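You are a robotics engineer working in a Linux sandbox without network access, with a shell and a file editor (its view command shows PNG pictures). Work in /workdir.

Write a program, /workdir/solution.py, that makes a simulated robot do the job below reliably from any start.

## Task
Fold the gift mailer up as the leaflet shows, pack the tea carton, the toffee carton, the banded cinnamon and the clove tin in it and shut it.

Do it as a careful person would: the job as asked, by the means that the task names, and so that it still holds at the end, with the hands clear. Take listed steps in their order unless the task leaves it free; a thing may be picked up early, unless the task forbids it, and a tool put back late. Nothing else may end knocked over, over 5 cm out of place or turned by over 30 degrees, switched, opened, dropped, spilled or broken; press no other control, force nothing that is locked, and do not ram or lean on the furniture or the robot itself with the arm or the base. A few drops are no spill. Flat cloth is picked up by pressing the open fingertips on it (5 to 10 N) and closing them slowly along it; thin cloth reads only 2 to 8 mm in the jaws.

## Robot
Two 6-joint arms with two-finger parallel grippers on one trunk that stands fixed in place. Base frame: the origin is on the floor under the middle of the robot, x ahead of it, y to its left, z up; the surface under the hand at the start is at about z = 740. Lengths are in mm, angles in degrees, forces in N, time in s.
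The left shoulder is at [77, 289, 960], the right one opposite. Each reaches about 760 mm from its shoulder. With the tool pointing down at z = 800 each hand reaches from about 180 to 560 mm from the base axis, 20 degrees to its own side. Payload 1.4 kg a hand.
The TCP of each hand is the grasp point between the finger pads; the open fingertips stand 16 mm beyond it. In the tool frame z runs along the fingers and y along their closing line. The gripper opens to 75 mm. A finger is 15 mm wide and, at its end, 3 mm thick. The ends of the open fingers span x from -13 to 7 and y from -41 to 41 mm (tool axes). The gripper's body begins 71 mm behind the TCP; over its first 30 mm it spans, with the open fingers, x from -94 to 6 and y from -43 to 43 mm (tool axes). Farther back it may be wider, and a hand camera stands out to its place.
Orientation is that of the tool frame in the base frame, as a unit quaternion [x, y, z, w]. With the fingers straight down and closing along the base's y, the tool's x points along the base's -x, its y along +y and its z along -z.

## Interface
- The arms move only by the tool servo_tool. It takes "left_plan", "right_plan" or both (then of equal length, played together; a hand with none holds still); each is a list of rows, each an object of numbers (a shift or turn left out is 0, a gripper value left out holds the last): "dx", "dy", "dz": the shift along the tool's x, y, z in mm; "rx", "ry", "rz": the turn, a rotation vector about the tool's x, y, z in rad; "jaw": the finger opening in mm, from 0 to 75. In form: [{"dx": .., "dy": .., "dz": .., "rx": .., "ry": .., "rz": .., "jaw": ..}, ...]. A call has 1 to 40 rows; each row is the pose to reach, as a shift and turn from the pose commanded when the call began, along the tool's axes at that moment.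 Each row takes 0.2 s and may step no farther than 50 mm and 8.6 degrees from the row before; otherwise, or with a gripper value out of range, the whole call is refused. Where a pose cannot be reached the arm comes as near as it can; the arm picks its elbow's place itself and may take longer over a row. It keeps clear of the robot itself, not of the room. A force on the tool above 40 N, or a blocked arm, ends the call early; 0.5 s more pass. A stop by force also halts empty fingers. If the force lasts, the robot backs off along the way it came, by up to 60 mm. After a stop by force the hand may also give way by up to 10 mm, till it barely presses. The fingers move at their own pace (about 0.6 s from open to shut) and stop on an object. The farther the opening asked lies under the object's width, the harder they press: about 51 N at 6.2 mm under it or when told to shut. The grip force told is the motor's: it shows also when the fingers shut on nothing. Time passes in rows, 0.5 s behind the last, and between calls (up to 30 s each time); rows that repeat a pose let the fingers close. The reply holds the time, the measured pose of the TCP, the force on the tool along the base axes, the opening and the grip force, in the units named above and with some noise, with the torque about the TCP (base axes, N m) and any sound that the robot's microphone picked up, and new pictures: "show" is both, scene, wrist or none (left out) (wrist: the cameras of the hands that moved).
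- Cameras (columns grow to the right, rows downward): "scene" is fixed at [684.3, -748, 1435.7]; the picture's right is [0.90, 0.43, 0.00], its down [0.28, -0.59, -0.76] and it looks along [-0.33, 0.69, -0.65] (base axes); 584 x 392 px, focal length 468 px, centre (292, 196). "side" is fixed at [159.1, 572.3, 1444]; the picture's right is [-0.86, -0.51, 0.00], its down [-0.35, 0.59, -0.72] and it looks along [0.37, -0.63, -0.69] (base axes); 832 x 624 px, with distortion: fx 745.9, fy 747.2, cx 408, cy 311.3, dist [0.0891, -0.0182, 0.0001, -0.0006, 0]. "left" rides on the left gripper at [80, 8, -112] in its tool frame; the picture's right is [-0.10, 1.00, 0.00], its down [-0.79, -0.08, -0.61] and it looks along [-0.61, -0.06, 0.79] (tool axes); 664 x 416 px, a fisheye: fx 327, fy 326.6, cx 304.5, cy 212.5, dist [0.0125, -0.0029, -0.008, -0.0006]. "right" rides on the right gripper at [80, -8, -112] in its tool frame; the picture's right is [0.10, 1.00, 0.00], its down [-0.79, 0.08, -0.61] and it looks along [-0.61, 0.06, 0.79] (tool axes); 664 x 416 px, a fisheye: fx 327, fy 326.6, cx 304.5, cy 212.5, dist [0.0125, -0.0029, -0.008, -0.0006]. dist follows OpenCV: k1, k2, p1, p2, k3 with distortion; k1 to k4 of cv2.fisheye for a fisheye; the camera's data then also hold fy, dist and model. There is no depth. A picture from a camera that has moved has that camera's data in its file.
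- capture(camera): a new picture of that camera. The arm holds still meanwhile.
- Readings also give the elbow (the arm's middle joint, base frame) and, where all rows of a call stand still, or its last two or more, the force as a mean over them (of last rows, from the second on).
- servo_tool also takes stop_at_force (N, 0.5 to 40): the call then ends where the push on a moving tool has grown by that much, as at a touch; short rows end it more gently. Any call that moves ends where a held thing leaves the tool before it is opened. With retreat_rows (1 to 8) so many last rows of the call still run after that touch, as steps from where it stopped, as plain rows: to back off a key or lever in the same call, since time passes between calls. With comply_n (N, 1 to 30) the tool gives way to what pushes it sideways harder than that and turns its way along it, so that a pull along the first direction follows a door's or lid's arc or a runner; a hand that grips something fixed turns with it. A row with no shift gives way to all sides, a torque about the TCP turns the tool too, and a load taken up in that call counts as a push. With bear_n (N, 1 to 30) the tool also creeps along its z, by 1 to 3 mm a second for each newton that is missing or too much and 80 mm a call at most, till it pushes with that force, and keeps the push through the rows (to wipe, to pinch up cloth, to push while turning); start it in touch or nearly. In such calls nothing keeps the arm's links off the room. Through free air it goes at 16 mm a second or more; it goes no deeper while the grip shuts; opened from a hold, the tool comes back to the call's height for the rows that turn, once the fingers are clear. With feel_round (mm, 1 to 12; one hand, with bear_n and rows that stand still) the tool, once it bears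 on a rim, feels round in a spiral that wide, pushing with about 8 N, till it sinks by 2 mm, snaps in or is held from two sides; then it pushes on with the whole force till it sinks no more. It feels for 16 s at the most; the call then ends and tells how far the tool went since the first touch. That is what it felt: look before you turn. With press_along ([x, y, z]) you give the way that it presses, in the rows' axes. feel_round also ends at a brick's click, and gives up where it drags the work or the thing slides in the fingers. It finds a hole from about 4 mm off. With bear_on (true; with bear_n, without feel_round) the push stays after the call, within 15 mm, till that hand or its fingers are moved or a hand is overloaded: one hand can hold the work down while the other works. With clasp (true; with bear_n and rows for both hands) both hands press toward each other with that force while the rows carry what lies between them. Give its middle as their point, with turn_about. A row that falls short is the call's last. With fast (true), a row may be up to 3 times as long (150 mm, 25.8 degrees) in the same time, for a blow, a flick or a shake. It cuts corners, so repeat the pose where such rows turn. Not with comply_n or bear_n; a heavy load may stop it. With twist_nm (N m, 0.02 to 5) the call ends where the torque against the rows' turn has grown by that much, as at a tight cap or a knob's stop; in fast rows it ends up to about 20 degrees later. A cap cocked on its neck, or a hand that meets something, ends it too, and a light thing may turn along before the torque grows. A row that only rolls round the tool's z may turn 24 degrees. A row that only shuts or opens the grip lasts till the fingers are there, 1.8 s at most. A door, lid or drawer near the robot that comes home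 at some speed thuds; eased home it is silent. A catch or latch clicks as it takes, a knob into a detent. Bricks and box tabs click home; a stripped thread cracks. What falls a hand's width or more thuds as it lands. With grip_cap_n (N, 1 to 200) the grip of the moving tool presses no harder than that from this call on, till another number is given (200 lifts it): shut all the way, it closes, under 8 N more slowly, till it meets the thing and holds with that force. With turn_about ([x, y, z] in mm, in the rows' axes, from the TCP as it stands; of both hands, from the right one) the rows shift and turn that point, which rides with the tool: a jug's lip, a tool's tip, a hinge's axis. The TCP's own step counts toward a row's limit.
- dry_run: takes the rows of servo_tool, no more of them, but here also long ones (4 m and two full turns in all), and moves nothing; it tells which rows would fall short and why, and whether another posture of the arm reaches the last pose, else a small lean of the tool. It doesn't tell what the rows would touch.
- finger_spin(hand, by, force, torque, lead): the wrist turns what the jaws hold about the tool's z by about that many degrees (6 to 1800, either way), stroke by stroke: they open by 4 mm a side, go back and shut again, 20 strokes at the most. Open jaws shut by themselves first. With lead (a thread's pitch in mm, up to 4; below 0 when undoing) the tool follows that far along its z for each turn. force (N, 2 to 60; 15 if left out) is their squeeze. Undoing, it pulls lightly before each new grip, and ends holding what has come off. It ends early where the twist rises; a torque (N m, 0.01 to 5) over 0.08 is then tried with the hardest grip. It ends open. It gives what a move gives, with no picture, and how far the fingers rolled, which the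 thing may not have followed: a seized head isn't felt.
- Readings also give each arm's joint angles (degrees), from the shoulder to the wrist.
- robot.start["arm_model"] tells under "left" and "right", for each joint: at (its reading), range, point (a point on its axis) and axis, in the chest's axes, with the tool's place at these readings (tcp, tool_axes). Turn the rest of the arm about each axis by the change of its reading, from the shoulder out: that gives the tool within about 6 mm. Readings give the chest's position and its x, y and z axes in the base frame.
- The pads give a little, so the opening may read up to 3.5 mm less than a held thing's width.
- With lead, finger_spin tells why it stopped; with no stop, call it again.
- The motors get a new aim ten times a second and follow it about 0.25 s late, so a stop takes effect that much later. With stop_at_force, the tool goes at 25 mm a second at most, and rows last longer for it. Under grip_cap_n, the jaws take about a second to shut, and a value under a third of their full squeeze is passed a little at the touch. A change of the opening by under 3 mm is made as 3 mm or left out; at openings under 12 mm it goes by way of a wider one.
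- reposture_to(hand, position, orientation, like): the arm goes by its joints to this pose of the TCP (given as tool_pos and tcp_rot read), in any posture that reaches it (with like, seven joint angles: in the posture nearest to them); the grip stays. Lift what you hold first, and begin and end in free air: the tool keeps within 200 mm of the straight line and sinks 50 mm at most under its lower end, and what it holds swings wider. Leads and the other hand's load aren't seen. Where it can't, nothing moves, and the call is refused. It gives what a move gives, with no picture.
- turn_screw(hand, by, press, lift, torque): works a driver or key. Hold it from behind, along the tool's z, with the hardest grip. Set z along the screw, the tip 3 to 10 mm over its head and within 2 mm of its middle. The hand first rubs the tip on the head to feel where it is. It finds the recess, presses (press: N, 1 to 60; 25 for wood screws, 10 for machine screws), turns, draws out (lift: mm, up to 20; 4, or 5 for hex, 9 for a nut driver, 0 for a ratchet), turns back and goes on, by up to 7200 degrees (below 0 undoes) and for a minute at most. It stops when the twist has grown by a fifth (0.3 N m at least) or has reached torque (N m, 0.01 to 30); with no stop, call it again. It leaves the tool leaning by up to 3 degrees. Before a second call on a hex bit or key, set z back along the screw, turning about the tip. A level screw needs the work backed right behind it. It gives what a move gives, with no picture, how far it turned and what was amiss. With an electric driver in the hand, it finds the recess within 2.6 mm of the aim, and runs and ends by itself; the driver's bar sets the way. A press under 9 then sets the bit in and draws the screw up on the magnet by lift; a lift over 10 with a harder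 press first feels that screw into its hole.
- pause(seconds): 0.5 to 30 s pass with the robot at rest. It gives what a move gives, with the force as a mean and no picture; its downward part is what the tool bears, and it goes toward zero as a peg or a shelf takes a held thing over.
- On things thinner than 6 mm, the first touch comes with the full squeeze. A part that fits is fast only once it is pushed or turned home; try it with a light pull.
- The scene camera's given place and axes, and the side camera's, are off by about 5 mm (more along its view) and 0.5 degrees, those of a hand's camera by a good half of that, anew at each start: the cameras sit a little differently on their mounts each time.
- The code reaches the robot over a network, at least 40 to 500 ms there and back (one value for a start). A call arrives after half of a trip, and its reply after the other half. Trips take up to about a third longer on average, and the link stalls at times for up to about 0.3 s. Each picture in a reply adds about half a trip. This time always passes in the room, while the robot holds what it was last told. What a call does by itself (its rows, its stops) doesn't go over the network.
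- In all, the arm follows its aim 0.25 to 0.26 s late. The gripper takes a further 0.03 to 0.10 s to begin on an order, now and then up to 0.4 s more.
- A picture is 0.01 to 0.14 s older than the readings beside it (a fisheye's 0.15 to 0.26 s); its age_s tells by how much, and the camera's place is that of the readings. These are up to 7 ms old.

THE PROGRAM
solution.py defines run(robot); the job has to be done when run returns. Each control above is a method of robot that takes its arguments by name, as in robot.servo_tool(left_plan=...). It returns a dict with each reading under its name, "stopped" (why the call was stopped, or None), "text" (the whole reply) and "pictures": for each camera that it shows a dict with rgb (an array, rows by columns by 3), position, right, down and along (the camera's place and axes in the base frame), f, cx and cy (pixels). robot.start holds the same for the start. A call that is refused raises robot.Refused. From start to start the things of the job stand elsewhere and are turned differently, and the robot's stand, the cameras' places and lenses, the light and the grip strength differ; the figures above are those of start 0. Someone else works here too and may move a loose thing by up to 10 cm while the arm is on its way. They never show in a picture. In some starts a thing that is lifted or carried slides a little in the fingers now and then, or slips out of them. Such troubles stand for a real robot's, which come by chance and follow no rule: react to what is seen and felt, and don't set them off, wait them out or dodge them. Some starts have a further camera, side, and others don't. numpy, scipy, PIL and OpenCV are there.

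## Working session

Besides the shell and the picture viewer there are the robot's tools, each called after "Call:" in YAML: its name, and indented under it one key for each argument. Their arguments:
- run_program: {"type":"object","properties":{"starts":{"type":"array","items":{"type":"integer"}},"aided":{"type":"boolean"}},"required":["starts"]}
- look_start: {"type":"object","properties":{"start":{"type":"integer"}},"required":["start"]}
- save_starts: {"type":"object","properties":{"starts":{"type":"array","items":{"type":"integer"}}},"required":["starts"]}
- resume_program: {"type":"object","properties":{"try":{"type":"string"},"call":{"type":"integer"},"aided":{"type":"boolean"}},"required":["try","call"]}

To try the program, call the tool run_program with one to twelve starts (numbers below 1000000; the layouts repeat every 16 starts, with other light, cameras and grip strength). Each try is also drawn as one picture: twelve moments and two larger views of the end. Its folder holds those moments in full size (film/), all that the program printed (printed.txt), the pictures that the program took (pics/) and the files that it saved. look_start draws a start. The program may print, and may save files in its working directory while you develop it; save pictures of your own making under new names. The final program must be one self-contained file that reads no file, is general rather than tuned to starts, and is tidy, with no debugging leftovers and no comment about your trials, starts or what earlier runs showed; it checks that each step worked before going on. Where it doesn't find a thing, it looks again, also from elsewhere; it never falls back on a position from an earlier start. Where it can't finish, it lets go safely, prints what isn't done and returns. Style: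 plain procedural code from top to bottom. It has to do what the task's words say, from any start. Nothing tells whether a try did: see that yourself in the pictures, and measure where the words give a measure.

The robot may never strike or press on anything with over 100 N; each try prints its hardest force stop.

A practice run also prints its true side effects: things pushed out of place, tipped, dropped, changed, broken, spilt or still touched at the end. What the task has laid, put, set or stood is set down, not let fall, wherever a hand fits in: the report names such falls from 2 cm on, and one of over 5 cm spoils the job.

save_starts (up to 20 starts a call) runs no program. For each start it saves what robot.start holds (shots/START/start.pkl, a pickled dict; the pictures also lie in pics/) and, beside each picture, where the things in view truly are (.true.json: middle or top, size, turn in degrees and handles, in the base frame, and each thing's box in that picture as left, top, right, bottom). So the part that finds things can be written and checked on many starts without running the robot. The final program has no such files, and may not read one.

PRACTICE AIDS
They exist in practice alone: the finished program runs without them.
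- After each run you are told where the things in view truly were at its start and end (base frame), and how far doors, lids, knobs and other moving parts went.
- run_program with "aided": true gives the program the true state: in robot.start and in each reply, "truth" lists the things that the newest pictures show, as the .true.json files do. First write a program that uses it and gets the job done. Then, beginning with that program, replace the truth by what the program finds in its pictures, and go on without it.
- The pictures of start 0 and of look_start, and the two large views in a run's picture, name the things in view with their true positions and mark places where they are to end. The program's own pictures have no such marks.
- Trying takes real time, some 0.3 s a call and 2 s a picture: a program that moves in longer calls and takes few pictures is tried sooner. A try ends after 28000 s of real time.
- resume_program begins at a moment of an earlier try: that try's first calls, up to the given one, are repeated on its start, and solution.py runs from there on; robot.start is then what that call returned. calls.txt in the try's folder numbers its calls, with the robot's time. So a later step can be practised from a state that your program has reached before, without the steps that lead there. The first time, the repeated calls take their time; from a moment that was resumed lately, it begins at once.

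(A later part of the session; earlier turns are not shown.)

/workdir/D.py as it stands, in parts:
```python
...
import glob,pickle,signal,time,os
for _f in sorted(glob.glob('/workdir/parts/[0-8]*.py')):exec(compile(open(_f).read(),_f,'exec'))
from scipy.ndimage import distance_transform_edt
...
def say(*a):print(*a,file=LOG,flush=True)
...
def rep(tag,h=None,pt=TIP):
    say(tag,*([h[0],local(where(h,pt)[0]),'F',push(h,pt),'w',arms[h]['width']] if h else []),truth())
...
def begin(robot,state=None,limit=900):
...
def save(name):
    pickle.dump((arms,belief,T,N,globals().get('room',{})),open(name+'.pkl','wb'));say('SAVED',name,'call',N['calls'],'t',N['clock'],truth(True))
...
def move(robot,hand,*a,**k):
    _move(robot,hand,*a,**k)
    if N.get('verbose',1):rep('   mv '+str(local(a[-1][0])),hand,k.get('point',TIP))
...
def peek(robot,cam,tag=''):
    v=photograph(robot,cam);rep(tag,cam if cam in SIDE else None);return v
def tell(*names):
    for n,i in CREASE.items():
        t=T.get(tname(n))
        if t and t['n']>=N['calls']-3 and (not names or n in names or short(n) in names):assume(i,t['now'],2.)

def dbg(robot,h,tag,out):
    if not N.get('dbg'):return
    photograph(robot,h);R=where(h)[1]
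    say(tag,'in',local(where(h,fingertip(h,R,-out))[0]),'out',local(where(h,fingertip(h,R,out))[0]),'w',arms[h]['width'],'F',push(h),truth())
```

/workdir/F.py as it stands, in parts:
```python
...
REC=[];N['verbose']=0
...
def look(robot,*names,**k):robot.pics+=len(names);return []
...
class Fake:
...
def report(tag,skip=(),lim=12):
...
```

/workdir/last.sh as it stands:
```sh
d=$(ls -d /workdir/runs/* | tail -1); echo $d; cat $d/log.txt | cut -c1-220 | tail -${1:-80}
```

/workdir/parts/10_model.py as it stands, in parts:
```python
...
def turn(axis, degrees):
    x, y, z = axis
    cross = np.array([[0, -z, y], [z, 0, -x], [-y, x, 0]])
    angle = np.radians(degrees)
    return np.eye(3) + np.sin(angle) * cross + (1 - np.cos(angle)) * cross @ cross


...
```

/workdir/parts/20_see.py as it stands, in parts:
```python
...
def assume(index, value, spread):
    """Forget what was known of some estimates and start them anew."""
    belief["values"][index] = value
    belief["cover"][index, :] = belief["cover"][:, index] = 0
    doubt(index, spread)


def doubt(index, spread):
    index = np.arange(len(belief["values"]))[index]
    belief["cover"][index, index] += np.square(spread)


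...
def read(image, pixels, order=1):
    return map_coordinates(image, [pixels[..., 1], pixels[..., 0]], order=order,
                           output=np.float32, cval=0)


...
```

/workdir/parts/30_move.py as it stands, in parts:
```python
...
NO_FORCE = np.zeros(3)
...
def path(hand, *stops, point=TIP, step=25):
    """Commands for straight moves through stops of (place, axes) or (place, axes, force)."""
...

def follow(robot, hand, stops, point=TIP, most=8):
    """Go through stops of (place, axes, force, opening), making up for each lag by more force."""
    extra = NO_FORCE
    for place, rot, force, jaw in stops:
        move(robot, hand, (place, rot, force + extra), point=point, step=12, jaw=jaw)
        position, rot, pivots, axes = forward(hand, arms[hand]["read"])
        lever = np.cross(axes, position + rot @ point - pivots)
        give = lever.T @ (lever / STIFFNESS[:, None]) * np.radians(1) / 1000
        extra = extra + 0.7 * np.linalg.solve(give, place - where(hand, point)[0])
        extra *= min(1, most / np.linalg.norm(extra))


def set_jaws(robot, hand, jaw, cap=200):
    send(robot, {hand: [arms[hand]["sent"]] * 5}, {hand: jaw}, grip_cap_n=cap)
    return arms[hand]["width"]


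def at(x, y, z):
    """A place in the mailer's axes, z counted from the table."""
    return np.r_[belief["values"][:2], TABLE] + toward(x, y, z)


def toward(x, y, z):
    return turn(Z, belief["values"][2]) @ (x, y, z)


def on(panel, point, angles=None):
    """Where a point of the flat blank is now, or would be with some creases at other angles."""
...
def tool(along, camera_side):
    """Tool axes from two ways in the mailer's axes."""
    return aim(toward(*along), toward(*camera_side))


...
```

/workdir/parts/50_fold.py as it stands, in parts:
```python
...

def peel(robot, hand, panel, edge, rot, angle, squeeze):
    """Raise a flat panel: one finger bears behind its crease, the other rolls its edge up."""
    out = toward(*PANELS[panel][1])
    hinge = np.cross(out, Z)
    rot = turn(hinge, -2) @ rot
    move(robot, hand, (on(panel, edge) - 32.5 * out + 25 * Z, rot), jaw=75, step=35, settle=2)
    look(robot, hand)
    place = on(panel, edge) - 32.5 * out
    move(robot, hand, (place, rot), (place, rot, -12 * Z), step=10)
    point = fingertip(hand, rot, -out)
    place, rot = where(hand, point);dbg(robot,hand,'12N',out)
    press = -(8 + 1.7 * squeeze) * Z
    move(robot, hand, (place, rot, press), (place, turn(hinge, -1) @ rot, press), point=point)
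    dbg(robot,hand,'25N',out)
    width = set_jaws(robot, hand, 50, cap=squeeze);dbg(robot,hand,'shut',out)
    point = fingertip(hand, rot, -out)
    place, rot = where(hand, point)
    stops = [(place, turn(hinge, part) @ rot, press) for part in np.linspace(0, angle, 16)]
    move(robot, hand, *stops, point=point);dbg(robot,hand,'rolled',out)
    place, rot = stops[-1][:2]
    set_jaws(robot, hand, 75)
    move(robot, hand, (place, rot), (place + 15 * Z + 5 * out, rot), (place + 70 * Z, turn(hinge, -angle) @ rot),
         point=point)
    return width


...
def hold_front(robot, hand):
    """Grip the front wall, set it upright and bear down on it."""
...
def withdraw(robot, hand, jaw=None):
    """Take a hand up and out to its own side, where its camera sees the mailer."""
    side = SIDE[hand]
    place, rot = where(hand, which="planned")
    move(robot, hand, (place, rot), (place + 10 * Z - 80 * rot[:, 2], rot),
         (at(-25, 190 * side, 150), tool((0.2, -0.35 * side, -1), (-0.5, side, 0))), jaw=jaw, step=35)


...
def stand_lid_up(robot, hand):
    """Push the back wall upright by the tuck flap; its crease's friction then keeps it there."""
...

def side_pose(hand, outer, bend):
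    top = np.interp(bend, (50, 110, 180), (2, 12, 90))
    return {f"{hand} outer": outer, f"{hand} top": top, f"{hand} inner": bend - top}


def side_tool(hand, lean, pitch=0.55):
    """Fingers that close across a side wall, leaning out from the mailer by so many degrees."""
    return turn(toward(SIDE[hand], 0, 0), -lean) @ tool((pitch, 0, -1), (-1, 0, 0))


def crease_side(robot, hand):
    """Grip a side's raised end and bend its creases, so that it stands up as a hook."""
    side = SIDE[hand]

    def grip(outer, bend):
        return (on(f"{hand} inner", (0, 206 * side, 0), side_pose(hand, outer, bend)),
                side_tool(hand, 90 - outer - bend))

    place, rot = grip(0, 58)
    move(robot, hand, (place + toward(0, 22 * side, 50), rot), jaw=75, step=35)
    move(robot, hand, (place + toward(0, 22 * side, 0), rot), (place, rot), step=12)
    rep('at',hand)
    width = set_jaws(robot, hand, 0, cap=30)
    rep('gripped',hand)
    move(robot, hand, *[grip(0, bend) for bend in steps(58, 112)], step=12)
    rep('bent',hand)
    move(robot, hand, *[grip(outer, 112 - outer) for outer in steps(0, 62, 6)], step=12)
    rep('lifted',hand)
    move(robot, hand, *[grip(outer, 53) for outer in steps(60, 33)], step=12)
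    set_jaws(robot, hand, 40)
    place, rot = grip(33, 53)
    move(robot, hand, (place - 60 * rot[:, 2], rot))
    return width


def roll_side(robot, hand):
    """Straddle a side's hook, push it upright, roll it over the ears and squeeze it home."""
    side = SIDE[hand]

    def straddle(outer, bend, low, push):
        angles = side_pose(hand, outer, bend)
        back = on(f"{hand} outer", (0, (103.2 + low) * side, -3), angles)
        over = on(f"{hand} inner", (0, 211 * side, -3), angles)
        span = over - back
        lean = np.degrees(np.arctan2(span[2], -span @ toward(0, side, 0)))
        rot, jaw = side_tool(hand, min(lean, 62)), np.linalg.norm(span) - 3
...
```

View /tmp/g.png

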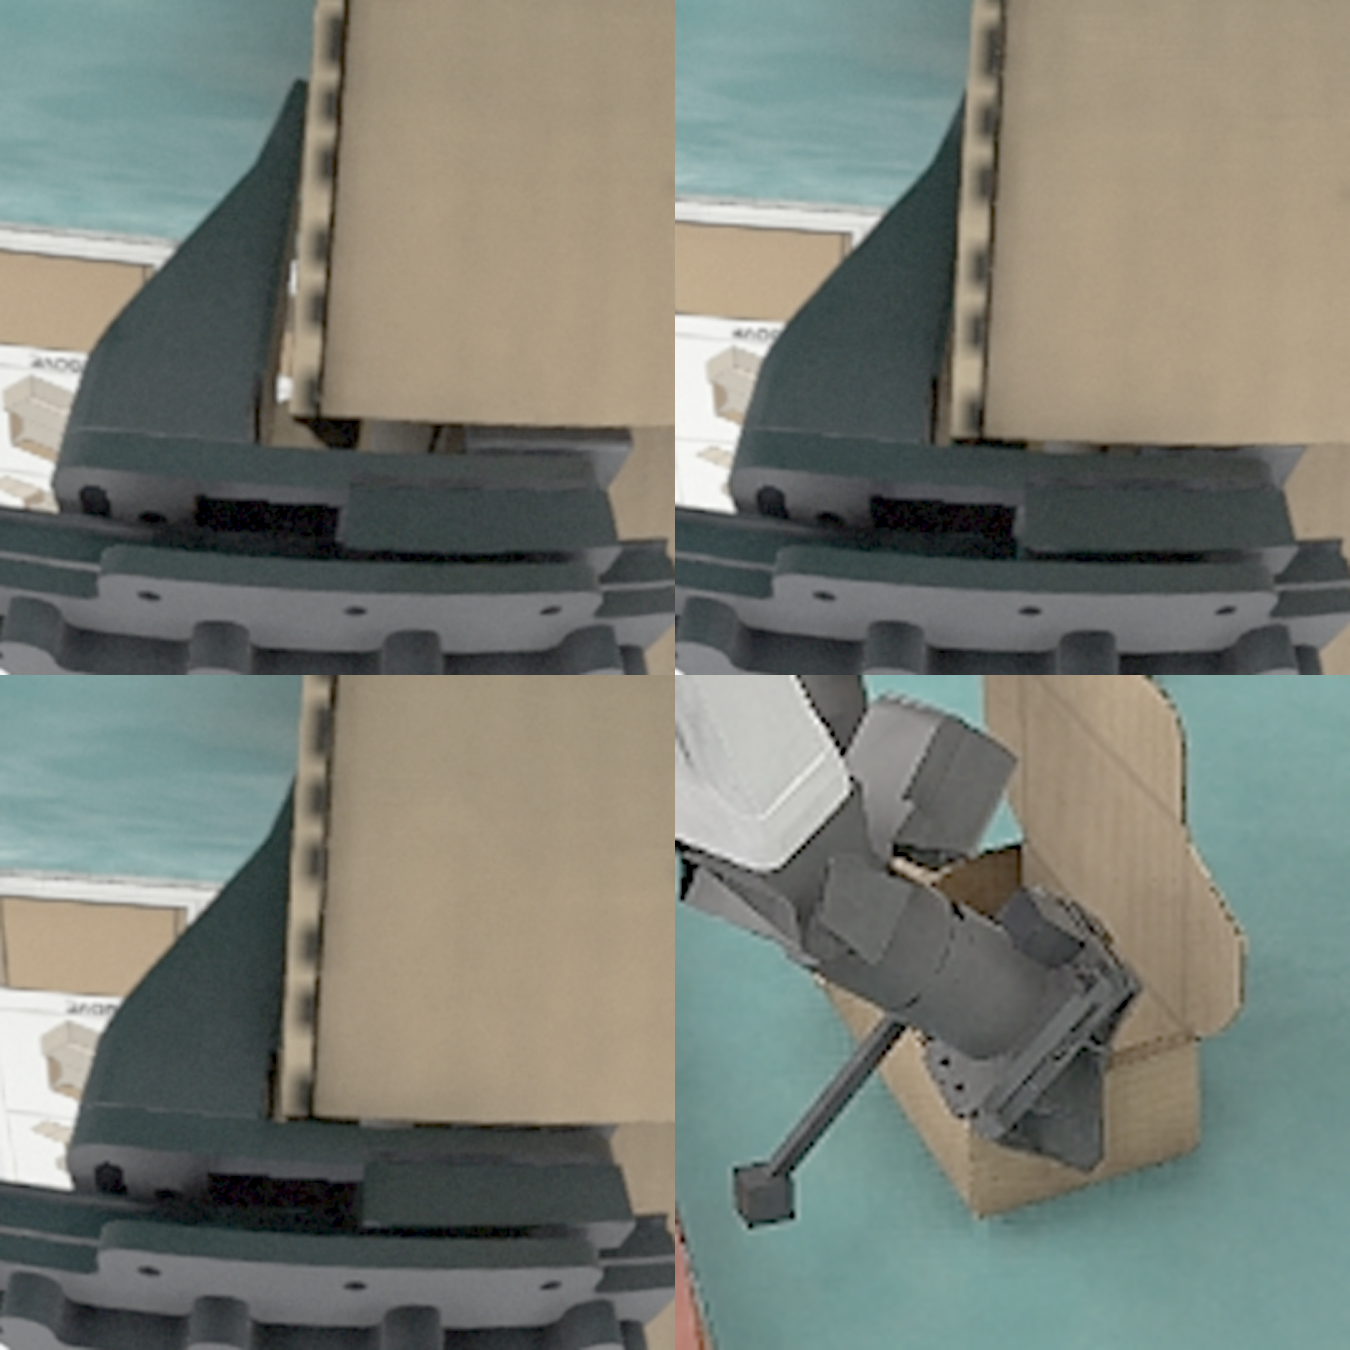

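```bash
cd /workdir; python3 - <<'E'
s=open('parts/50_fold.py').read()
s=s.replace('def peel(robot, hand, panel, edge, rot, angle, squeeze):','def peel(robot, hand, panel, edge, rot, angle, squeeze, bear, gap):')
s=s.replace('32.5 * out','(37.5 - gap) * out').replace('press = -(8 + 1.7 * squeeze) * Z','press = -bear * Z')
s=s.replace("""    move(robot, hand, *stops, point=point);dbg(robot,hand,'rolled',out)""","""    for part in (stops[:5],stops[5:9],stops[9:]):move(robot, hand, *part, point=point);dbg(robot,hand,'rolled',out)""")
open('parts/50_fold.py','w').write(s)
E
cat > solution.py <<'E'
import sys; sys.path.insert(0,'/workdir')
from D import *
def run(robot):
    robot=begin(robot,'021_start4/a',limit=1500);N['verbose']=0;N['dbg']=1
    try:
        for h,sq,b in (('left',5,22),('right',4,22)):
            withdraw(robot,OTHER[h])
            w=peel(robot,h,f'{h} inner',(0,233.7*SIDE[h],0),side_tool(h,0,.2),52,sq,b,3);rep(('peel',w),h);withdraw(robot,h);peek(robot,h)
            tell();doubt(PLACE,(3,3,1));look(robot,h)
    except Trouble as e:say('TROUBLE',e)
E
```

```text
(no output)
```

Call:
resume_program:
  try: "021_start4"
  call: 12
  aided: true

```text
start 4: the program ran to its end; ended at 87 s after 40 calls; force stops 0; side effects: none; picture: runs/051_start4/film.png
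truly, at the start (base frame, mm): gift mailer middle [456.0, -7.0, 741.0], turned -88.0 degrees; tea carton middle [565.0, 373.0, 750.0], turned 68.0 degrees; gift mailer inside top [460.0, -7.0, 743.0], turned -88.0 degrees; toffee carton middle [311.0, 275.0, 749.0], turned 109.0 degrees; banded cinnamon middle [339.0, -291.0, 749.0], turned 128.0 degrees; clove tin middle [448.0, -308.0, 749.0], turned 89.0 degrees; gift mailer left front ear middle [364.0, 114.0, 741.0], turned to -0.0 degrees (shut 90.0, open 0.0); gift mailer left inner wall middle [447.0, 197.0, 741.0], turned to 0.0 degrees (shut 90.0, open 0.0); gift mailer left wall top middle [449.0, 163.0, 741.0], turned to 0.0 degrees (shut 90.0, open 0.0); gift mailer right front ear middle [375.0, -135.0, 741.0], turned to -0.0 degrees (shut 90.0, open 0.0); gift mailer left outer wall middle [450.0, 128.0, 741.0], turned to -0.0 degrees (shut 90.0, open 0.0); gift mailer front wall middle [368.0, -11.0, 741.0], turned to 0.0 degrees (shut 90.0, open 0.0); gift mailer right outer wall middle [462.0, -142.0, 741.0], turned to -0.0 degrees (shut 90.0, open 0.0); gift mailer right wall top middle [463.0, -176.0, 741.0], turned to 0.0 degrees (shut 90.0, open 0.0); gift mailer right inner wall middle [465.0, -211.0, 741.0], turned to 0.0 degrees (shut 90.0, open 0.0); gift mailer left back ear middle [537.0, 122.0, 741.0], turned to 0.0 degrees (shut 90.0, open 0.0)
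truly, at the end (base frame, mm): gift mailer middle [389.0, -9.0, 742.0], turned -86.0 degrees; tea carton middle [565.0, 373.0, 750.0], turned 68.0 degrees; gift mailer inside top [393.0, -9.0, 743.0], turned -86.0 degrees; toffee carton middle [311.0, 275.0, 749.0], turned 109.0 degrees; banded cinnamon middle [339.0, -291.0, 749.0], turned 128.0 degrees; clove tin middle [448.0, -308.0, 749.0], turned 89.0 degrees; gift mailer left inner wall middle [376.0, 192.0, 755.0], turned to 23.9 degrees (shut 90.0, open 0.0); gift mailer right inner wall middle [402.0, -210.0, 755.0], turned to 23.9 degrees (shut 90.0, open 0.0); gift mailer left wall top middle [378.0, 161.0, 742.0], turned to 1.0 degrees (shut 90.0, open 0.0); gift mailer right wall top middle [400.0, -179.0, 742.0], turned to 1.0 degrees (shut 90.0, open 0.0); gift mailer left outer wall middle [381.0, 126.0, 742.0], turned to 0.1 degrees (shut 90.0, open 0.0); gift mailer right outer wall middle [398.0, -144.0, 742.0], turned to 0.0 degrees (shut 90.0, open 0.0); gift mailer left front ear middle [295.0, 110.0, 742.0], turned to 0.1 degrees (shut 90.0, open 0.0); gift mailer right front ear middle [311.0, -139.0, 742.0], turned to 0.1 degrees (shut 90.0, open 0.0); gift mailer left back ear middle [468.0, 121.0, 742.0], turned to 0.4 degrees (shut 90.0, open 0.0); gift mailer right back ear middle [484.0, -128.0, 742.0], turned to 0.0 degrees (shut 90.0, open 0.0)
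truly, parts that move: gift mailer left front ear turns from 90 (shut) to 0 (open) degrees: -0 at the start, -0 to 0.1 on the way, 0.1 at the end; gift mailer left inner wall turns from 90 (shut) to 0 (open) degrees: 0 at the start, 0 to 54.5 on the way, 23.9 at the end; gift mailer left wall top turns from 90 (shut) to 0 (open) degrees: 0 at the start, -0.4 to 7.2 on the way, 1 at the end; gift mailer right front ear turns from 90 (shut) to 0 (open) degrees: -0 at the start, -0 to 0.1 on the way, 0.1 at the end; gift mailer left outer wall turns from 90 (shut) to 0 (open) degrees: -0 at the start, -0.2 to 0.2 on the way, 0.1 at the end; gift mailer front wall turns from 90 (shut) to 0 (open) degrees: 0 at the start, 0 to 0 on the way, 0 at the end; gift mailer right outer wall turns from 90 (shut) to 0 (open) degrees: -0 at the start, -0.2 to -0 on the way, 0 at the end; gift mailer right wall top turns from 90 (shut) to 0 (open) degrees: 0 at the start, -0.3 to 6.9 on the way, 1 at the end
```

```bash
cd /workdir; ./last.sh 60 | cut -c1-230
```

```text
/workdir/runs/051_start4
  fit ['7le'] 215 0.27 [391 -11 3][393.6 -11.4   2.8]
12N in [ -1.9 162.7   5.1] out [ -2.1 239.9   2.6] w 74.8 F [  0.4  -0.2 -14.5] [391 -11 3]
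25N in [ -3.8 165.    3. ] out [ -3.9 242.2   1.7] w 74.8 F [  0.1   3.3 -21. ] [391 -11 3]
shut in [ -3.  167.6   3.4] out [ -3.1 239.7   2. ] w 69.7 F [  0.2   3.4 -21.4] [391 -8 3]
rolled in [ -2.9 169.2   4.7] out [ -2.9 236.2  19.7] w 66.2 F [  0.6   3.7 -21.4] [391 -8 3] lt=7 li=9
rolled in [ -2.6 170.8   5.3] out [ -2.8 228.6  34. ] w 62.2 F [  0.4   2.4 -19.1] [391 -8 3] lt=3 li=28
rolled in [ -2.7 172.2   7.2] out [ -2.8 209.   52.7] w 56.1 F [  0.3   1.1 -20.3] [391 -10 3] li=54
('peel', 69.7) l [ -3.3 204.6  71.9] F [-0.1 -0.4  0.5] w 75.0 [390 -9 4] li=24
 l [-23.6 191.1 150.1] F [-0.2 -0.5 -0.2] w 75.0 [390 -9 4] li=24
  fit ['8le'] 440 0.2 [390 -9 4][391.3 -10.8   3.6] li=24/24
  fit ['9ri'] 306 0.34 [390 -9 4][392.  -10.1   3.9] li=24/24
12N in [  -1.6 -161.1    4.5] out [  -2.3 -238.4    2.1] w 74.9 F [  0.2   0.1 -13. ] [390 -9 4] li=24
25N in [  -4.  -163.4    2.4] out [  -4.8 -240.8    0.9] w 75.0 F [  0.2  -3.5 -21.6] [390 -9 4] li=24
shut in [  -2.7 -167.7    3. ] out [  -3.6 -237.9    1.4] w 67.9 F [  0.1  -3.5 -21.1] [390 -11 4] li=24
rolled in [  -2.6 -168.7    3.2] out [  -3.5 -234.8   17.3] w 65.2 F [  0.4  -3.8 -20.2] [390 -11 4] li=24 rt=7 ri=9
rolled in [  -2.5 -168.6    3.8] out [  -3.3 -226.8   31.8] w 62.2 F [  0.6  -3.  -19.4] [390 -11 4] li=24 rt=4 ri=27
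rolled in [  -3.6 -170.8    4. ] out [  -4.1 -208.1   48.9] w 55.9 F [  0.3  -0.9 -19.2] [390 -10 4] li=24 ri=54
('peel', 67.9) r [  -2.1 -203.6   73. ] F [ 0.2  0.3 -1.3] w 74.8 [389 -9 4] li=24 ri=24
 r [ -23.9 -190.4  151.5] F [ 0.1  0.2 -1. ] w 74.8 [389 -9 4] li=24 ri=24
  fit ['10ri'] 432 0.25 [389 -9 4][391.4  -7.9   3.5] li=24/24 ri=24/24
```

```bash
cd /workdir
python3 - <<'E'
s=open('parts/50_fold.py').read()
s=s.replace("""    for part in (stops[:5],stops[5:9],stops[9:]):move(robot, hand, *part, point=point);dbg(robot,hand,'rolled',out)""","""    move(robot, hand, *stops, point=point);dbg(robot,hand,'rolled',out)""")
a=s.index('def side_pose')
open('/tmp/old_side.py','w').write(s[a:])
s=s[:a]+'''def side_tool(hand, lean, pitch=0.55):
    """Fingers that close across a side wall, leaning out from the mailer by so many degrees."""
    return turn(toward(SIDE[hand], 0, 0), -lean) @ tool((pitch, 0, -1), (-1, 0, 0))


def roll_side(robot, hand):
    """Lift a side upright, roll its end over the ears and squeeze its tabs into their slots.

    The upper finger draws away from the creases as it pushes, so that both of them bend.
    The lower one backs the outer wall.
    """
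    side = SIDE[hand]

    def stop(outer, top, inner, lever, force, low=0):
        angles = {f"{hand} outer": outer, f"{hand} top": top, f"{hand} inner": inner}
        over = on(f"{hand} inner", (0, (173 + lever) * side, -3), angles)
        span = on(f"{hand} outer", (0, (103.2 + low) * side, -3), angles) - over
        way = np.radians(outer + top + inner + 72)
        push = force * toward(0, side * np.cos(way), np.sin(way))
        if not low:
            return over, side_tool(hand, 55), push, 0
        lean = np.degrees(np.arctan2(-span[2], span @ toward(0, side, 0)))
        inward = toward(0, -side, 0)
        return (over + span / 2, side_tool(hand, lean), push[2] * Z + max(push @ inward, 3) * inward,
                np.linalg.norm(span) - 3)

    rot = side_tool(hand, 55)
    move(robot, hand, (at(0, 262 * side, 90), rot), (at(0, 252 * side, 22), rot), jaw=0, step=35)
    move(robot, hand, (at(0, 245 * side, 8), rot), (at(0, 217 * side, 8), rot),
         *[stop(outer, 4, 31, 38, 1.4)[:3] for outer in (0, 15, 30, 45, 60)],
         stop(75, 4, 33, 28, 1.5)[:3], stop(87, 5, 36, 20, 2)[:3], step=10)
    peek(robot,'scene','lifted')
    for st in [
        stop(90, 10, 48, 20, 5), stop(90, 25, 50, 22, 5, 48), stop(90, 42, 50, 25, 4.7, 48),
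        stop(90, 60, 50, 29, 4.3, 46), stop(90, 78, 52, 33, 4, 42), stop(90, 92, 58, 38, 3.6, 34)]:
        follow(robot, hand, [st]);peek(robot,'scene')
    move(robot, hand, (at(0, 100 * side, 24), side_tool(hand, 0), toward(0, -2 * side, 0)), jaw=0,
         grip_cap_n=30, settle=6)
    return arms[hand]["width"]
'''
s=s.replace("def follow","def follow")
open('parts/50_fold.py','w').write(s)
s=open('parts/30_move.py').read()
s=s.replace('''    extra = NO_FORCE
    for place, rot, force, jaw in stops:''','''    extra = N.get('extra',NO_FORCE)
    for place, rot, force, jaw in stops:''').replace('''        extra *= min(1, most / np.linalg.norm(extra))
''','''        extra *= min(1, most / np.linalg.norm(extra));N['extra']=extra
''')
open('parts/30_move.py','w').write(s)
E
cat > /tmp/t4.py <<'E'
import sys;sys.path.insert(0,'/workdir')
from F import *
for x,yaw in ((380,-3),(400,4)):
 for h in ('right','left'):
  r=Fake(x,0,yaw,front=90,back=88,lfe=90,rfe=90,lbe=90,rbe=90,li=13,ri=23);o=OTHER[h];c=h[0]
  withdraw(r,'left');withdraw(r,'right');hold_front(r,o);REC.clear()
  roll_side(r,h);report('roll',skip=(c+'i',c+'t',c+'o'),lim=15)
E
python3 /tmp/t4.py
cat > solution.py <<'E'
import sys; sys.path.insert(0,'/workdir')
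from D import *
def run(robot):
    robot=begin(robot,'048_start4/e',limit=1500);N['verbose']=0
    try:
        h='right'
        withdraw(robot,'left');look(robot,'left');rep(('hold',hold_front(robot,'left')),'left');assume(CREASE['front'],90,2)
        stand_lid_up(robot,h);withdraw(robot,h);assume(CREASE['back'],87,5);doubt(PLACE,(2,2,1));look(robot,h)
        save('f');N['verbose']=1
        rep(('roll',roll_side(robot,h)),h);peek(robot,'scene');save('g')
        set_jaws(robot,h,35);peek(robot,'scene');withdraw(robot,h);peek(robot,'scene');peek(robot,h)
    except Trouble as e:say('TROUBLE',e)
E
```

```text
roll r n=61 room 23(J3) apart 47 | rfe finger -1@58 | rbe finger 1@60 | table finger 13@21
roll l n=61 room 30(J5) apart 48 | lfe finger -1@58 | lbe finger 1@60 | table finger 13@21
roll r n=63 room 30(J5) apart 48 | rfe finger -1@60 | rbe finger 1@62 | table finger 13@21
roll l n=63 room 26(J3) apart 48 | lfe finger -1@60 | lbe finger 1@62 | table finger 13@21
```

Call:
resume_program:
  try: "048_start4"
  call: 133
  aided: true

```text
start 4: the program ran to its end; ended at 421 s after 32 calls; force stops 0; side effects: gift front is still touched; picture: runs/052_start4/film.png
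truly, at the start (base frame, mm): gift mailer middle [456.0, -7.0, 741.0], turned -88.0 degrees; tea carton middle [565.0, 373.0, 750.0], turned 68.0 degrees; gift mailer inside top [460.0, -7.0, 743.0], turned -88.0 degrees; toffee carton middle [311.0, 275.0, 749.0], turned 109.0 degrees; banded cinnamon middle [339.0, -291.0, 749.0], turned 128.0 degrees; clove tin middle [448.0, -308.0, 749.0], turned 89.0 degrees; gift mailer left front ear middle [364.0, 114.0, 741.0], turned to -0.0 degrees (shut 90.0, open 0.0); gift mailer left inner wall middle [447.0, 197.0, 741.0], turned to 0.0 degrees (shut 90.0, open 0.0); gift mailer left wall top middle [449.0, 163.0, 741.0], turned to 0.0 degrees (shut 90.0, open 0.0); gift mailer right front ear middle [375.0, -135.0, 741.0], turned to -0.0 degrees (shut 90.0, open 0.0); gift mailer left outer wall middle [450.0, 128.0, 741.0], turned to -0.0 degrees (shut 90.0, open 0.0); gift mailer front wall middle [368.0, -11.0, 741.0], turned to 0.0 degrees (shut 90.0, open 0.0); gift mailer right outer wall middle [462.0, -142.0, 741.0], turned to -0.0 degrees (shut 90.0, open 0.0); gift mailer right wall top middle [463.0, -176.0, 741.0], turned to 0.0 degrees (shut 90.0, open 0.0); gift mailer right inner wall middle [465.0, -211.0, 741.0], turned to 0.0 degrees (shut 90.0, open 0.0); gift mailer left back ear middle [537.0, 122.0, 741.0], turned to 0.0 degrees (shut 90.0, open 0.0)
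truly, at the end (base frame, mm): gift mailer middle [390.0, -6.0, 742.0], turned -87.0 degrees; tea carton middle [565.0, 373.0, 750.0], turned 68.0 degrees; gift mailer inside top [394.0, -6.0, 743.0], turned -87.0 degrees; toffee carton middle [311.0, 275.0, 749.0], turned 109.0 degrees; banded cinnamon middle [334.0, -280.0, 749.0], turned 132.0 degrees; clove tin middle [448.0, -308.0, 749.0], turned 89.0 degrees; gift mailer left front ear middle [355.0, 91.0, 771.0], turned to 92.5 degrees (shut 90.0, open 0.0); gift mailer front wall middle [334.0, -9.0, 773.0], turned to 90.8 degrees (shut 90.0, open 0.0); gift mailer left back ear middle [418.0, 96.0, 773.0], turned to 86.8 degrees (shut 90.0, open 0.0); gift mailer left outer wall middle [384.0, 129.0, 742.0], turned to 0.1 degrees (shut 90.0, open 0.0); gift mailer right inner wall middle [396.0, -129.0, 816.0], turned to 77.8 degrees (shut 90.0, open 0.0); gift mailer right lid wing middle [455.0, -119.0, 860.0], turned to -0.1 degrees (shut 90.0, open 0.0); gift mailer right wall top middle [397.0, -151.0, 793.0], turned to 11.4 degrees (shut 90.0, open 0.0); gift mailer back wall middle [448.0, -4.0, 773.0], turned to 88.0 degrees (shut 90.0, open 0.0); gift mailer left wall top middle [383.0, 163.0, 742.0], turned to 1.2 degrees (shut 90.0, open 0.0); gift mailer lid middle [450.0, -3.0, 859.0], turned to 0.8 degrees (shut 90.0, open 0.0)
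truly, parts that move: gift mailer left front ear turns from 90 (shut) to 0 (open) degrees: -0 at the start, -0 to 92.6 on the way, 92.5 at the end; gift mailer left inner wall turns from 90 (shut) to 0 (open) degrees: 0 at the start, 0 to 13.3 on the way, 13.3 at the end; gift mailer left wall top turns from 90 (shut) to 0 (open) degrees: 0 at the start, 0 to 1.4 on the way, 1.2 at the end; gift mailer right front ear turns from 90 (shut) to 0 (open) degrees: -0 at the start, -0 to 94.6 on the way, 89.5 at the end; gift mailer left outer wall turns from 90 (shut) to 0 (open) degrees: -0 at the start, -0.1 to 0.1 on the way, 0.1 at the end; gift mailer front wall turns from 90 (shut) to 0 (open) degrees: 0 at the start, 0 to 90.9 on the way, 90.8 at the end; gift mailer right outer wall turns from 90 (shut) to 0 (open) degrees: -0 at the start, -0 to 90.5 on the way, 89.8 at the end; gift mailer right wall top turns from 90 (shut) to 0 (open) degrees: 0 at the start, 0 to 28.6 on the way, 11.4 at the end
```

```bash
cd /workdir; ./last.sh 60 | cut -c1-230 | sed 's/lfe=.*li=[0-9?/]*//'
```

```text
/workdir/runs/052_start4
  fit ['21le'] 317 0.45 [395 -2 5][397.1  -3.1   4.7] front=79?/85 back=75/76  rfe=95/95 rbe=88/88 ri=23/24
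('hold', 2.7) l [-58.2  50.1  40.5] F [ -0.1  -0.3 -12.8] w 2.7 [392 -1 5] front=90 back=75  rfe=95 rbe=88? ri=23
  fit ['22ri'] 277 0.39 [392 -1 5][395.6  -1.9   4.2] front=91/90 back=89/90  rfe=95?/95 rbe=88?/88 ri=23/24
SAVED f call 143 t 393.2 [392 -1 5][395.6  -1.9   4.2] front=91/90 back=89/90  rfe=95?/95 rbe=88?/88 ri=23/24
   mv [  -0. -252.   22.] r [  -1.5 -250.2   19.2] F [-0.9 -1.2  0.8] w 0.0 [392 -1 5] front=91 back=89  rfe=95? rbe=88? ri=23
   mv [ -0.  -96.3  88.7] r [ -0.4 -90.6  95.7] F [ 0.1  0.4 -1.9] w 0.0 [392 -1 5] front=91 back=88  rfe=95 rbe=89 ro=83 rt=10 ri=45
lifted [392 -1 5] front=91 back=88  rfe=95 rbe=89 ro=83 rt=10 ri=45
   mv [  0.  -86.7  84.2] r [ -2.5 -77.8  89.4] F [-1.1 -0.3 -2.9] w 0.0 [392 -1 5] front=91 back=88  rfe=95 rbe=90 ro=90 rt=12 ri=51
 [392 -1 5] front=91 back=88  rfe=95 rbe=90 ro=90 rt=12 ri=51
   mv [  0.  -93.   64.3] r [ -2.9 -80.6  79.8] F [ 2.4  0.4 -9.4] w 36.1 [392 -1 5] front=91 back=87  rfe=94 rbe=89 ro=81 rt=18 ri=105
 [392 -1 5] front=91 back=87  rfe=94 rbe=89 ro=81 rt=18 ri=105
   mv [  0.  -89.9  60.5] r [ -2.8 -78.3  74.2] F [  3.9   0.  -12. ] w 36.3 [392 -1 5] front=91 back=87  rfe=94 rbe=89 ro=82 rt=17 ri=109
 [392 -1 5] front=91 back=87  rfe=94 rbe=89 ro=82 rt=17 ri=109
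   mv [ -0.  -87.7  54.1] r [ -0.9 -71.6  61.2] F [  3.1  -2.9 -10.3] w 36.3 [392 -1 5] front=91 back=88  rfe=89 rbe=89 ro=89 rt=16 ri=129
 [392 -1 5] front=91 back=88  rfe=89 rbe=89 ro=89 rt=16 ri=129
   mv [ -0.  -87.8  45.2] r [  2.2 -70.6  48.4] F [ 2.6 -4.5 -8.1] w 32.8 [392 -1 5] front=91 back=88  rfe=90 rbe=90 ro=90 rt=17 ri=138
 [392 -1 5] front=91 back=88  rfe=90 rbe=90 ro=90 rt=17 ri=138
   mv [ -0.  -90.6  34.1] r [  4.3 -73.7  37.3] F [ 2.3 -5.8 -6.4] w 28.3 [392 -1 5] front=91 back=88  rfe=90 rbe=90 ro=90 rt=28 ri=133
 [392 -1 5] front=91 back=88  rfe=90 rbe=90 ro=90 rt=29 ri=133
   mv [  -0. -100.   24.] r [  6.4 -76.9  33.2] F [ 0.6 -1.  -1.4] w 0.4 [392 -1 5] front=91 back=88  rfe=90 rbe=90 ro=90 rt=21 ri=134
('roll', 0.4) r [  6.4 -76.9  33.2] F [ 0.6 -1.  -1.4] w 0.4 [392 -1 5] front=91 back=88  rfe=90 rbe=90 ro=90 rt=21 ri=134
 [392 -1 5] front=91 back=88  rfe=90 rbe=90 ro=90 rt=21 ri=134
SAVED g call 160 t 414.4 [392 -1 5][395.6  -1.9   4.2] front=91/90 back=88/90  rfe=90/95 rbe=90/88 ro=90/-0 rt=21/1 ri=134/24
 [393 -2 4] front=91 back=88  rfe=90 rbe=90 ro=90 rt=20 ri=132
   mv [ -25. -190.  150.] r [ -24.7 -189.5  148.4] F [ 0.1  0.3 -0.4] w 35.4 [390 -6 3] front=91 back=88  rfe=90? rbe=90? ro=90? rt=11 ri=78
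 [390 -6 3] front=91 back=88  rfe=90? rbe=90? ro=90? rt=11 ri=78
 r [ -24.7 -189.5  148.4] F [ 0.1  0.3 -0.4] w 35.4 [390 -6 3] front=91 back=88  rfe=90? rbe=90? ro=90? rt=11 ri=78
```

```bash
cd /workdir && cat parts/10_model.py
```

```text
import re

import cv2
import numpy as np
from scipy.ndimage import gaussian_filter, gaussian_filter1d, map_coordinates
from scipy.spatial.transform import Rotation

TABLE = 740.0
CARD = 2.8
X, Y, Z = np.eye(3)
SIDE = {"left": 1, "right": -1}
OTHER = {"left": "right", "right": "left"}


def unit(vector):
    return vector / (np.linalg.norm(vector, axis=-1, keepdims=True) + 1e-12)


def dot(a, b):
    return np.sum(a * b, axis=-1)


def turn(axis, degrees):
    x, y, z = axis
    cross = np.array([[0, -z, y], [z, 0, -x], [-y, x, 0]])
    angle = np.radians(degrees)
    return np.eye(3) + np.sin(angle) * cross + (1 - np.cos(angle)) * cross @ cross


def wrap(degrees, period=360):
    return (degrees + period / 2) % period - period / 2


# ---------------------------------------------------------------- the arms

JOINT_POINTS = np.array([[60, 0, 960], [80, 0, 960], [80, 0, 1224], [325, 0, 1284],
                         [325, 0, 1210], [325, 0, 1174.0]]) - 300 * Y
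JOINT_AXES = np.array([Z, Y, Y, Y, -X, -Z])
JOINT_ZERO = np.array([0, 0, 90, 90, 90, 0.0])
JOINT_LOW = np.array([-148, -88, 2, -88, 2, -118.0])
JOINT_HIGH = np.array([173, 118, 175, 88, 178, 118.0])
TOOL_ZERO = np.array([281, -300, 1043.7])
TOOL_DOWN = np.diag([-1, 1, -1.0])


def forward(hand, joints):
    """TCP, tool axes, and a point on and the direction of each joint's axis."""
    rot, shift, points, axes = np.eye(3), np.zeros(3), [], []
    for point, axis, angle in zip(JOINT_POINTS, JOINT_AXES, joints - JOINT_ZERO):
        points.append(rot @ point + shift)
        axes.append(rot @ axis)
        step = turn(axis, angle)
        shift = shift + rot @ (point - step @ point)
        rot = rot @ step
    mirror = np.diag([1, -SIDE[hand], 1])
    return (mirror @ (rot @ TOOL_ZERO + shift), mirror @ rot @ TOOL_DOWN @ mirror,
            np.array(points) @ mirror, -SIDE[hand] * np.array(axes) @ mirror)


def inverse(hand, position, rot):
    """Joint angles for a tool pose, and the room left to the nearest limit."""
    mirror = np.diag([1, -SIDE[hand], 1])
    position, rot = mirror @ position, mirror @ rot @ mirror
    wrist = position - 166.3 * rot[:, 2] - 44 * rot[:, 0] - JOINT_POINTS[0]
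    swing = np.degrees(np.arctan2(wrist[1], wrist[0]))
    rot = turn(Z, -swing) @ rot
    pitch = np.arctan2(-rot[0, 2], -rot[2, 2])
    lean = -np.degrees(np.arcsin(np.clip(rot[1, 2], -1, 1)))
    rest = (turn(Y, np.degrees(pitch)) @ turn(-X, lean)).T @ rot @ TOOL_DOWN
    out = np.hypot(wrist[0], wrist[1]) - 20 + 74 * np.sin(pitch)
    up = wrist[2] + 74 * np.cos(pitch)
    upper, fore, span = 264, np.hypot(245, 60), np.hypot(out, up)
    bend = np.arccos(np.clip((span**2 - upper**2 - fore**2) / (2 * upper * fore), -1, 1))
    shoulder = np.arctan2(out, up) - np.arctan2(fore * np.sin(bend), upper + fore * np.cos(bend))
    elbow = bend + np.arctan2(60, 245)
    joints = np.r_[swing, np.degrees([shoulder, elbow, pitch + np.pi - shoulder - elbow]),
                   90 + lean, -np.degrees(np.arctan2(rest[1, 0], rest[0, 0]))]
    return joints, min((joints - JOINT_LOW).min(), (JOINT_HIGH - joints).min(),
                       upper + fore - span)


# -------------------------------------------------------------- the mailer
# Its own axes: x from the front wall to the lid, y to the left, z up.

def mirrored(half):
    return half + [(x, -y) for x, y in half[::-1]]


def lay_out_panels():
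    """Each panel's parent, its way out from its crease, that crease's place, and its outline."""
    panels = {
        "base": (None, X, 0, mirrored([(-56.5, 103.2), (56.5, 103.2)])),
        "front": ("base", -X, 56.5, mirrored(
            [(-56.5, 100), (-119.2, 100), (-119.2, 10), (-113, 8), (-109.5, 3)])),
        "back": ("base", X, 56.5, mirrored([(56.5, 100), (119.5, 100)])),
        "lid": ("back", X, 119.5, mirrored([(119.5, 92), (229.5, 92)])),
        "tuck": ("lid", X, 229.5, mirrored(
            [(229.5, 87.8), (264, 87.8), (275, 85), (283.5, 77), (286.3, 66)])),
    }
    ear = np.array([(59, 100), (59, 152), (102, 152), (115.6, 128), (117, 100)])
    wing = [(120, 92), (124.4, 104.4), (135, 120.3), (152, 135.4), (171, 146), (204, 146),
            (223.6, 92)]
    inner = [(54, 173), (51, 233.7), (41, 233.7), (40, 236), (20, 236), (19, 233.7)]
    for side, sign in SIDE.items():
        for name, parent, crease, outline in [
            ("front ear", "front", 100, ear * (-1, 1)),
            ("back ear", "back", 100, ear),
            ("wing", "lid", 92, wing),
            ("outer", "base", 103.2,
             [(58.2, 103.2), (58.2, 166.3), (-58.2, 166.3), (-58.2, 103.2)]),
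            ("top", side + " outer", 166.3, [(54, 166.3), (54, 173), (-54, 173), (-54, 166.3)]),
            ("inner", side + " top", 173, inner + [(-x, y) for x, y in inner[::-1]]),
        ]:
            panels[f"{side} {name}"] = (parent, sign * Y, crease, np.array(outline) * (1, sign))
    return panels


PANELS = lay_out_panels()
NAMES = list(PANELS)
PARENTS = [NAMES.index(panel[0]) if panel[0] else -1 for panel in PANELS.values()]
SLOTS = [np.array([(18, 93), (41.5, 93), (41.5, 98.5), (18, 98.5)]) * (a, b)
         for a in (1, -1) for b in (1, -1)]


def draw_blank():
    """The flat blank as a map of panel numbers, two cells a millimetre."""
    chart = np.full((1200, 1200), -1, np.int16)
    shapes = [(panel[3], number) for number, panel in enumerate(PANELS.values())]
    for outline, number in shapes + [(slot, -1) for slot in SLOTS]:
        cv2.fillPoly(chart, [np.int32(np.round(np.array(outline) * 2 + 600))], number)
    return chart


BLANK = draw_blank()


def panel_at(flat):
    cell = np.clip(np.round(flat[..., :2] * 2 + 600), 0, 1199).astype(int)
    return BLANK[cell[..., 1], cell[..., 0]]


def sample_edges():
    """Points along all edges: panel, place, outward normal, and whether it is a crease."""
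    rows = []
    shapes = [(panel[3], number) for number, panel in enumerate(PANELS.values())]
    for outline, number in shapes + [(slot, 0) for slot in SLOTS]:
        corners = np.c_[np.array(outline, float), np.zeros(len(outline))]
        for a, b in zip(corners, np.roll(corners, -1, axis=0)):
            count = int(np.linalg.norm(b - a) / 4)
            for point in a + np.outer((np.arange(count) + 0.5) / max(count, 1), b - a):
                normal = unit(np.cross(b - a, Z))
                if panel_at(point - 1.5 * normal) != number:
                    normal = -normal
                beyond = panel_at(point + 1.5 * normal)
                if beyond < 0 or PARENTS[beyond] != number:
                    rows.append((number, point, normal, beyond >= 0 and beyond == PARENTS[number]))
    return [np.array(column) for column in zip(*rows)]


EDGE_PANEL, EDGE_POINT, EDGE_NORMAL, EDGE_CREASE = sample_edges()

# What is estimated: the mailer's place, its creases, and the errors of joints and cameras.
PLACE = slice(0, 3)
CREASE = {name: 2 + number for number, name in enumerate(NAMES) if number}
BUILD = {"left": slice(19, 32), "right": slice(32, 45)}
PLAY = {"left": slice(45, 51), "right": slice(51, 57)}
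MOUNT = {"left": slice(57, 63), "right": slice(63, 69), "scene": slice(69, 75),
         "side": slice(75, 81)}


def panel_frames(values):
    """For each panel the turn and shift that take the flat blank to the room."""
    rots = [turn(Z, values[2])]
    shifts = [np.array([values[0], values[1], TABLE + CARD / 2])]
    for name, parent in zip(NAMES[1:], PARENTS[1:]):
        out, crease = PANELS[name][1:3]
        step = turn((out[1], -out[0], 0), values[CREASE[name]])
        shifts.append(shifts[parent] + rots[parent] @ (out - step @ out) * crease)
        rots.append(rots[parent] @ step)
    return np.array(rots), np.array(shifts)


def card_hits(frames, eye, points):
    """How far from the eye each ray through the points meets each panel (inf for a miss)."""
    rots, shifts = frames
    eyes = np.einsum("kji,kj->ki", rots, eye - shifts)[:, None]
    rays = np.einsum("kji,nj->kni", rots, unit(points - eye))
    far = -eyes[..., 2] / (rays[..., 2] + 1e-9)
    hit = panel_at(eyes + far[..., None] * rays) == np.arange(len(NAMES))[:, None]
    return np.where(hit & (far > 0), far, np.inf)
```

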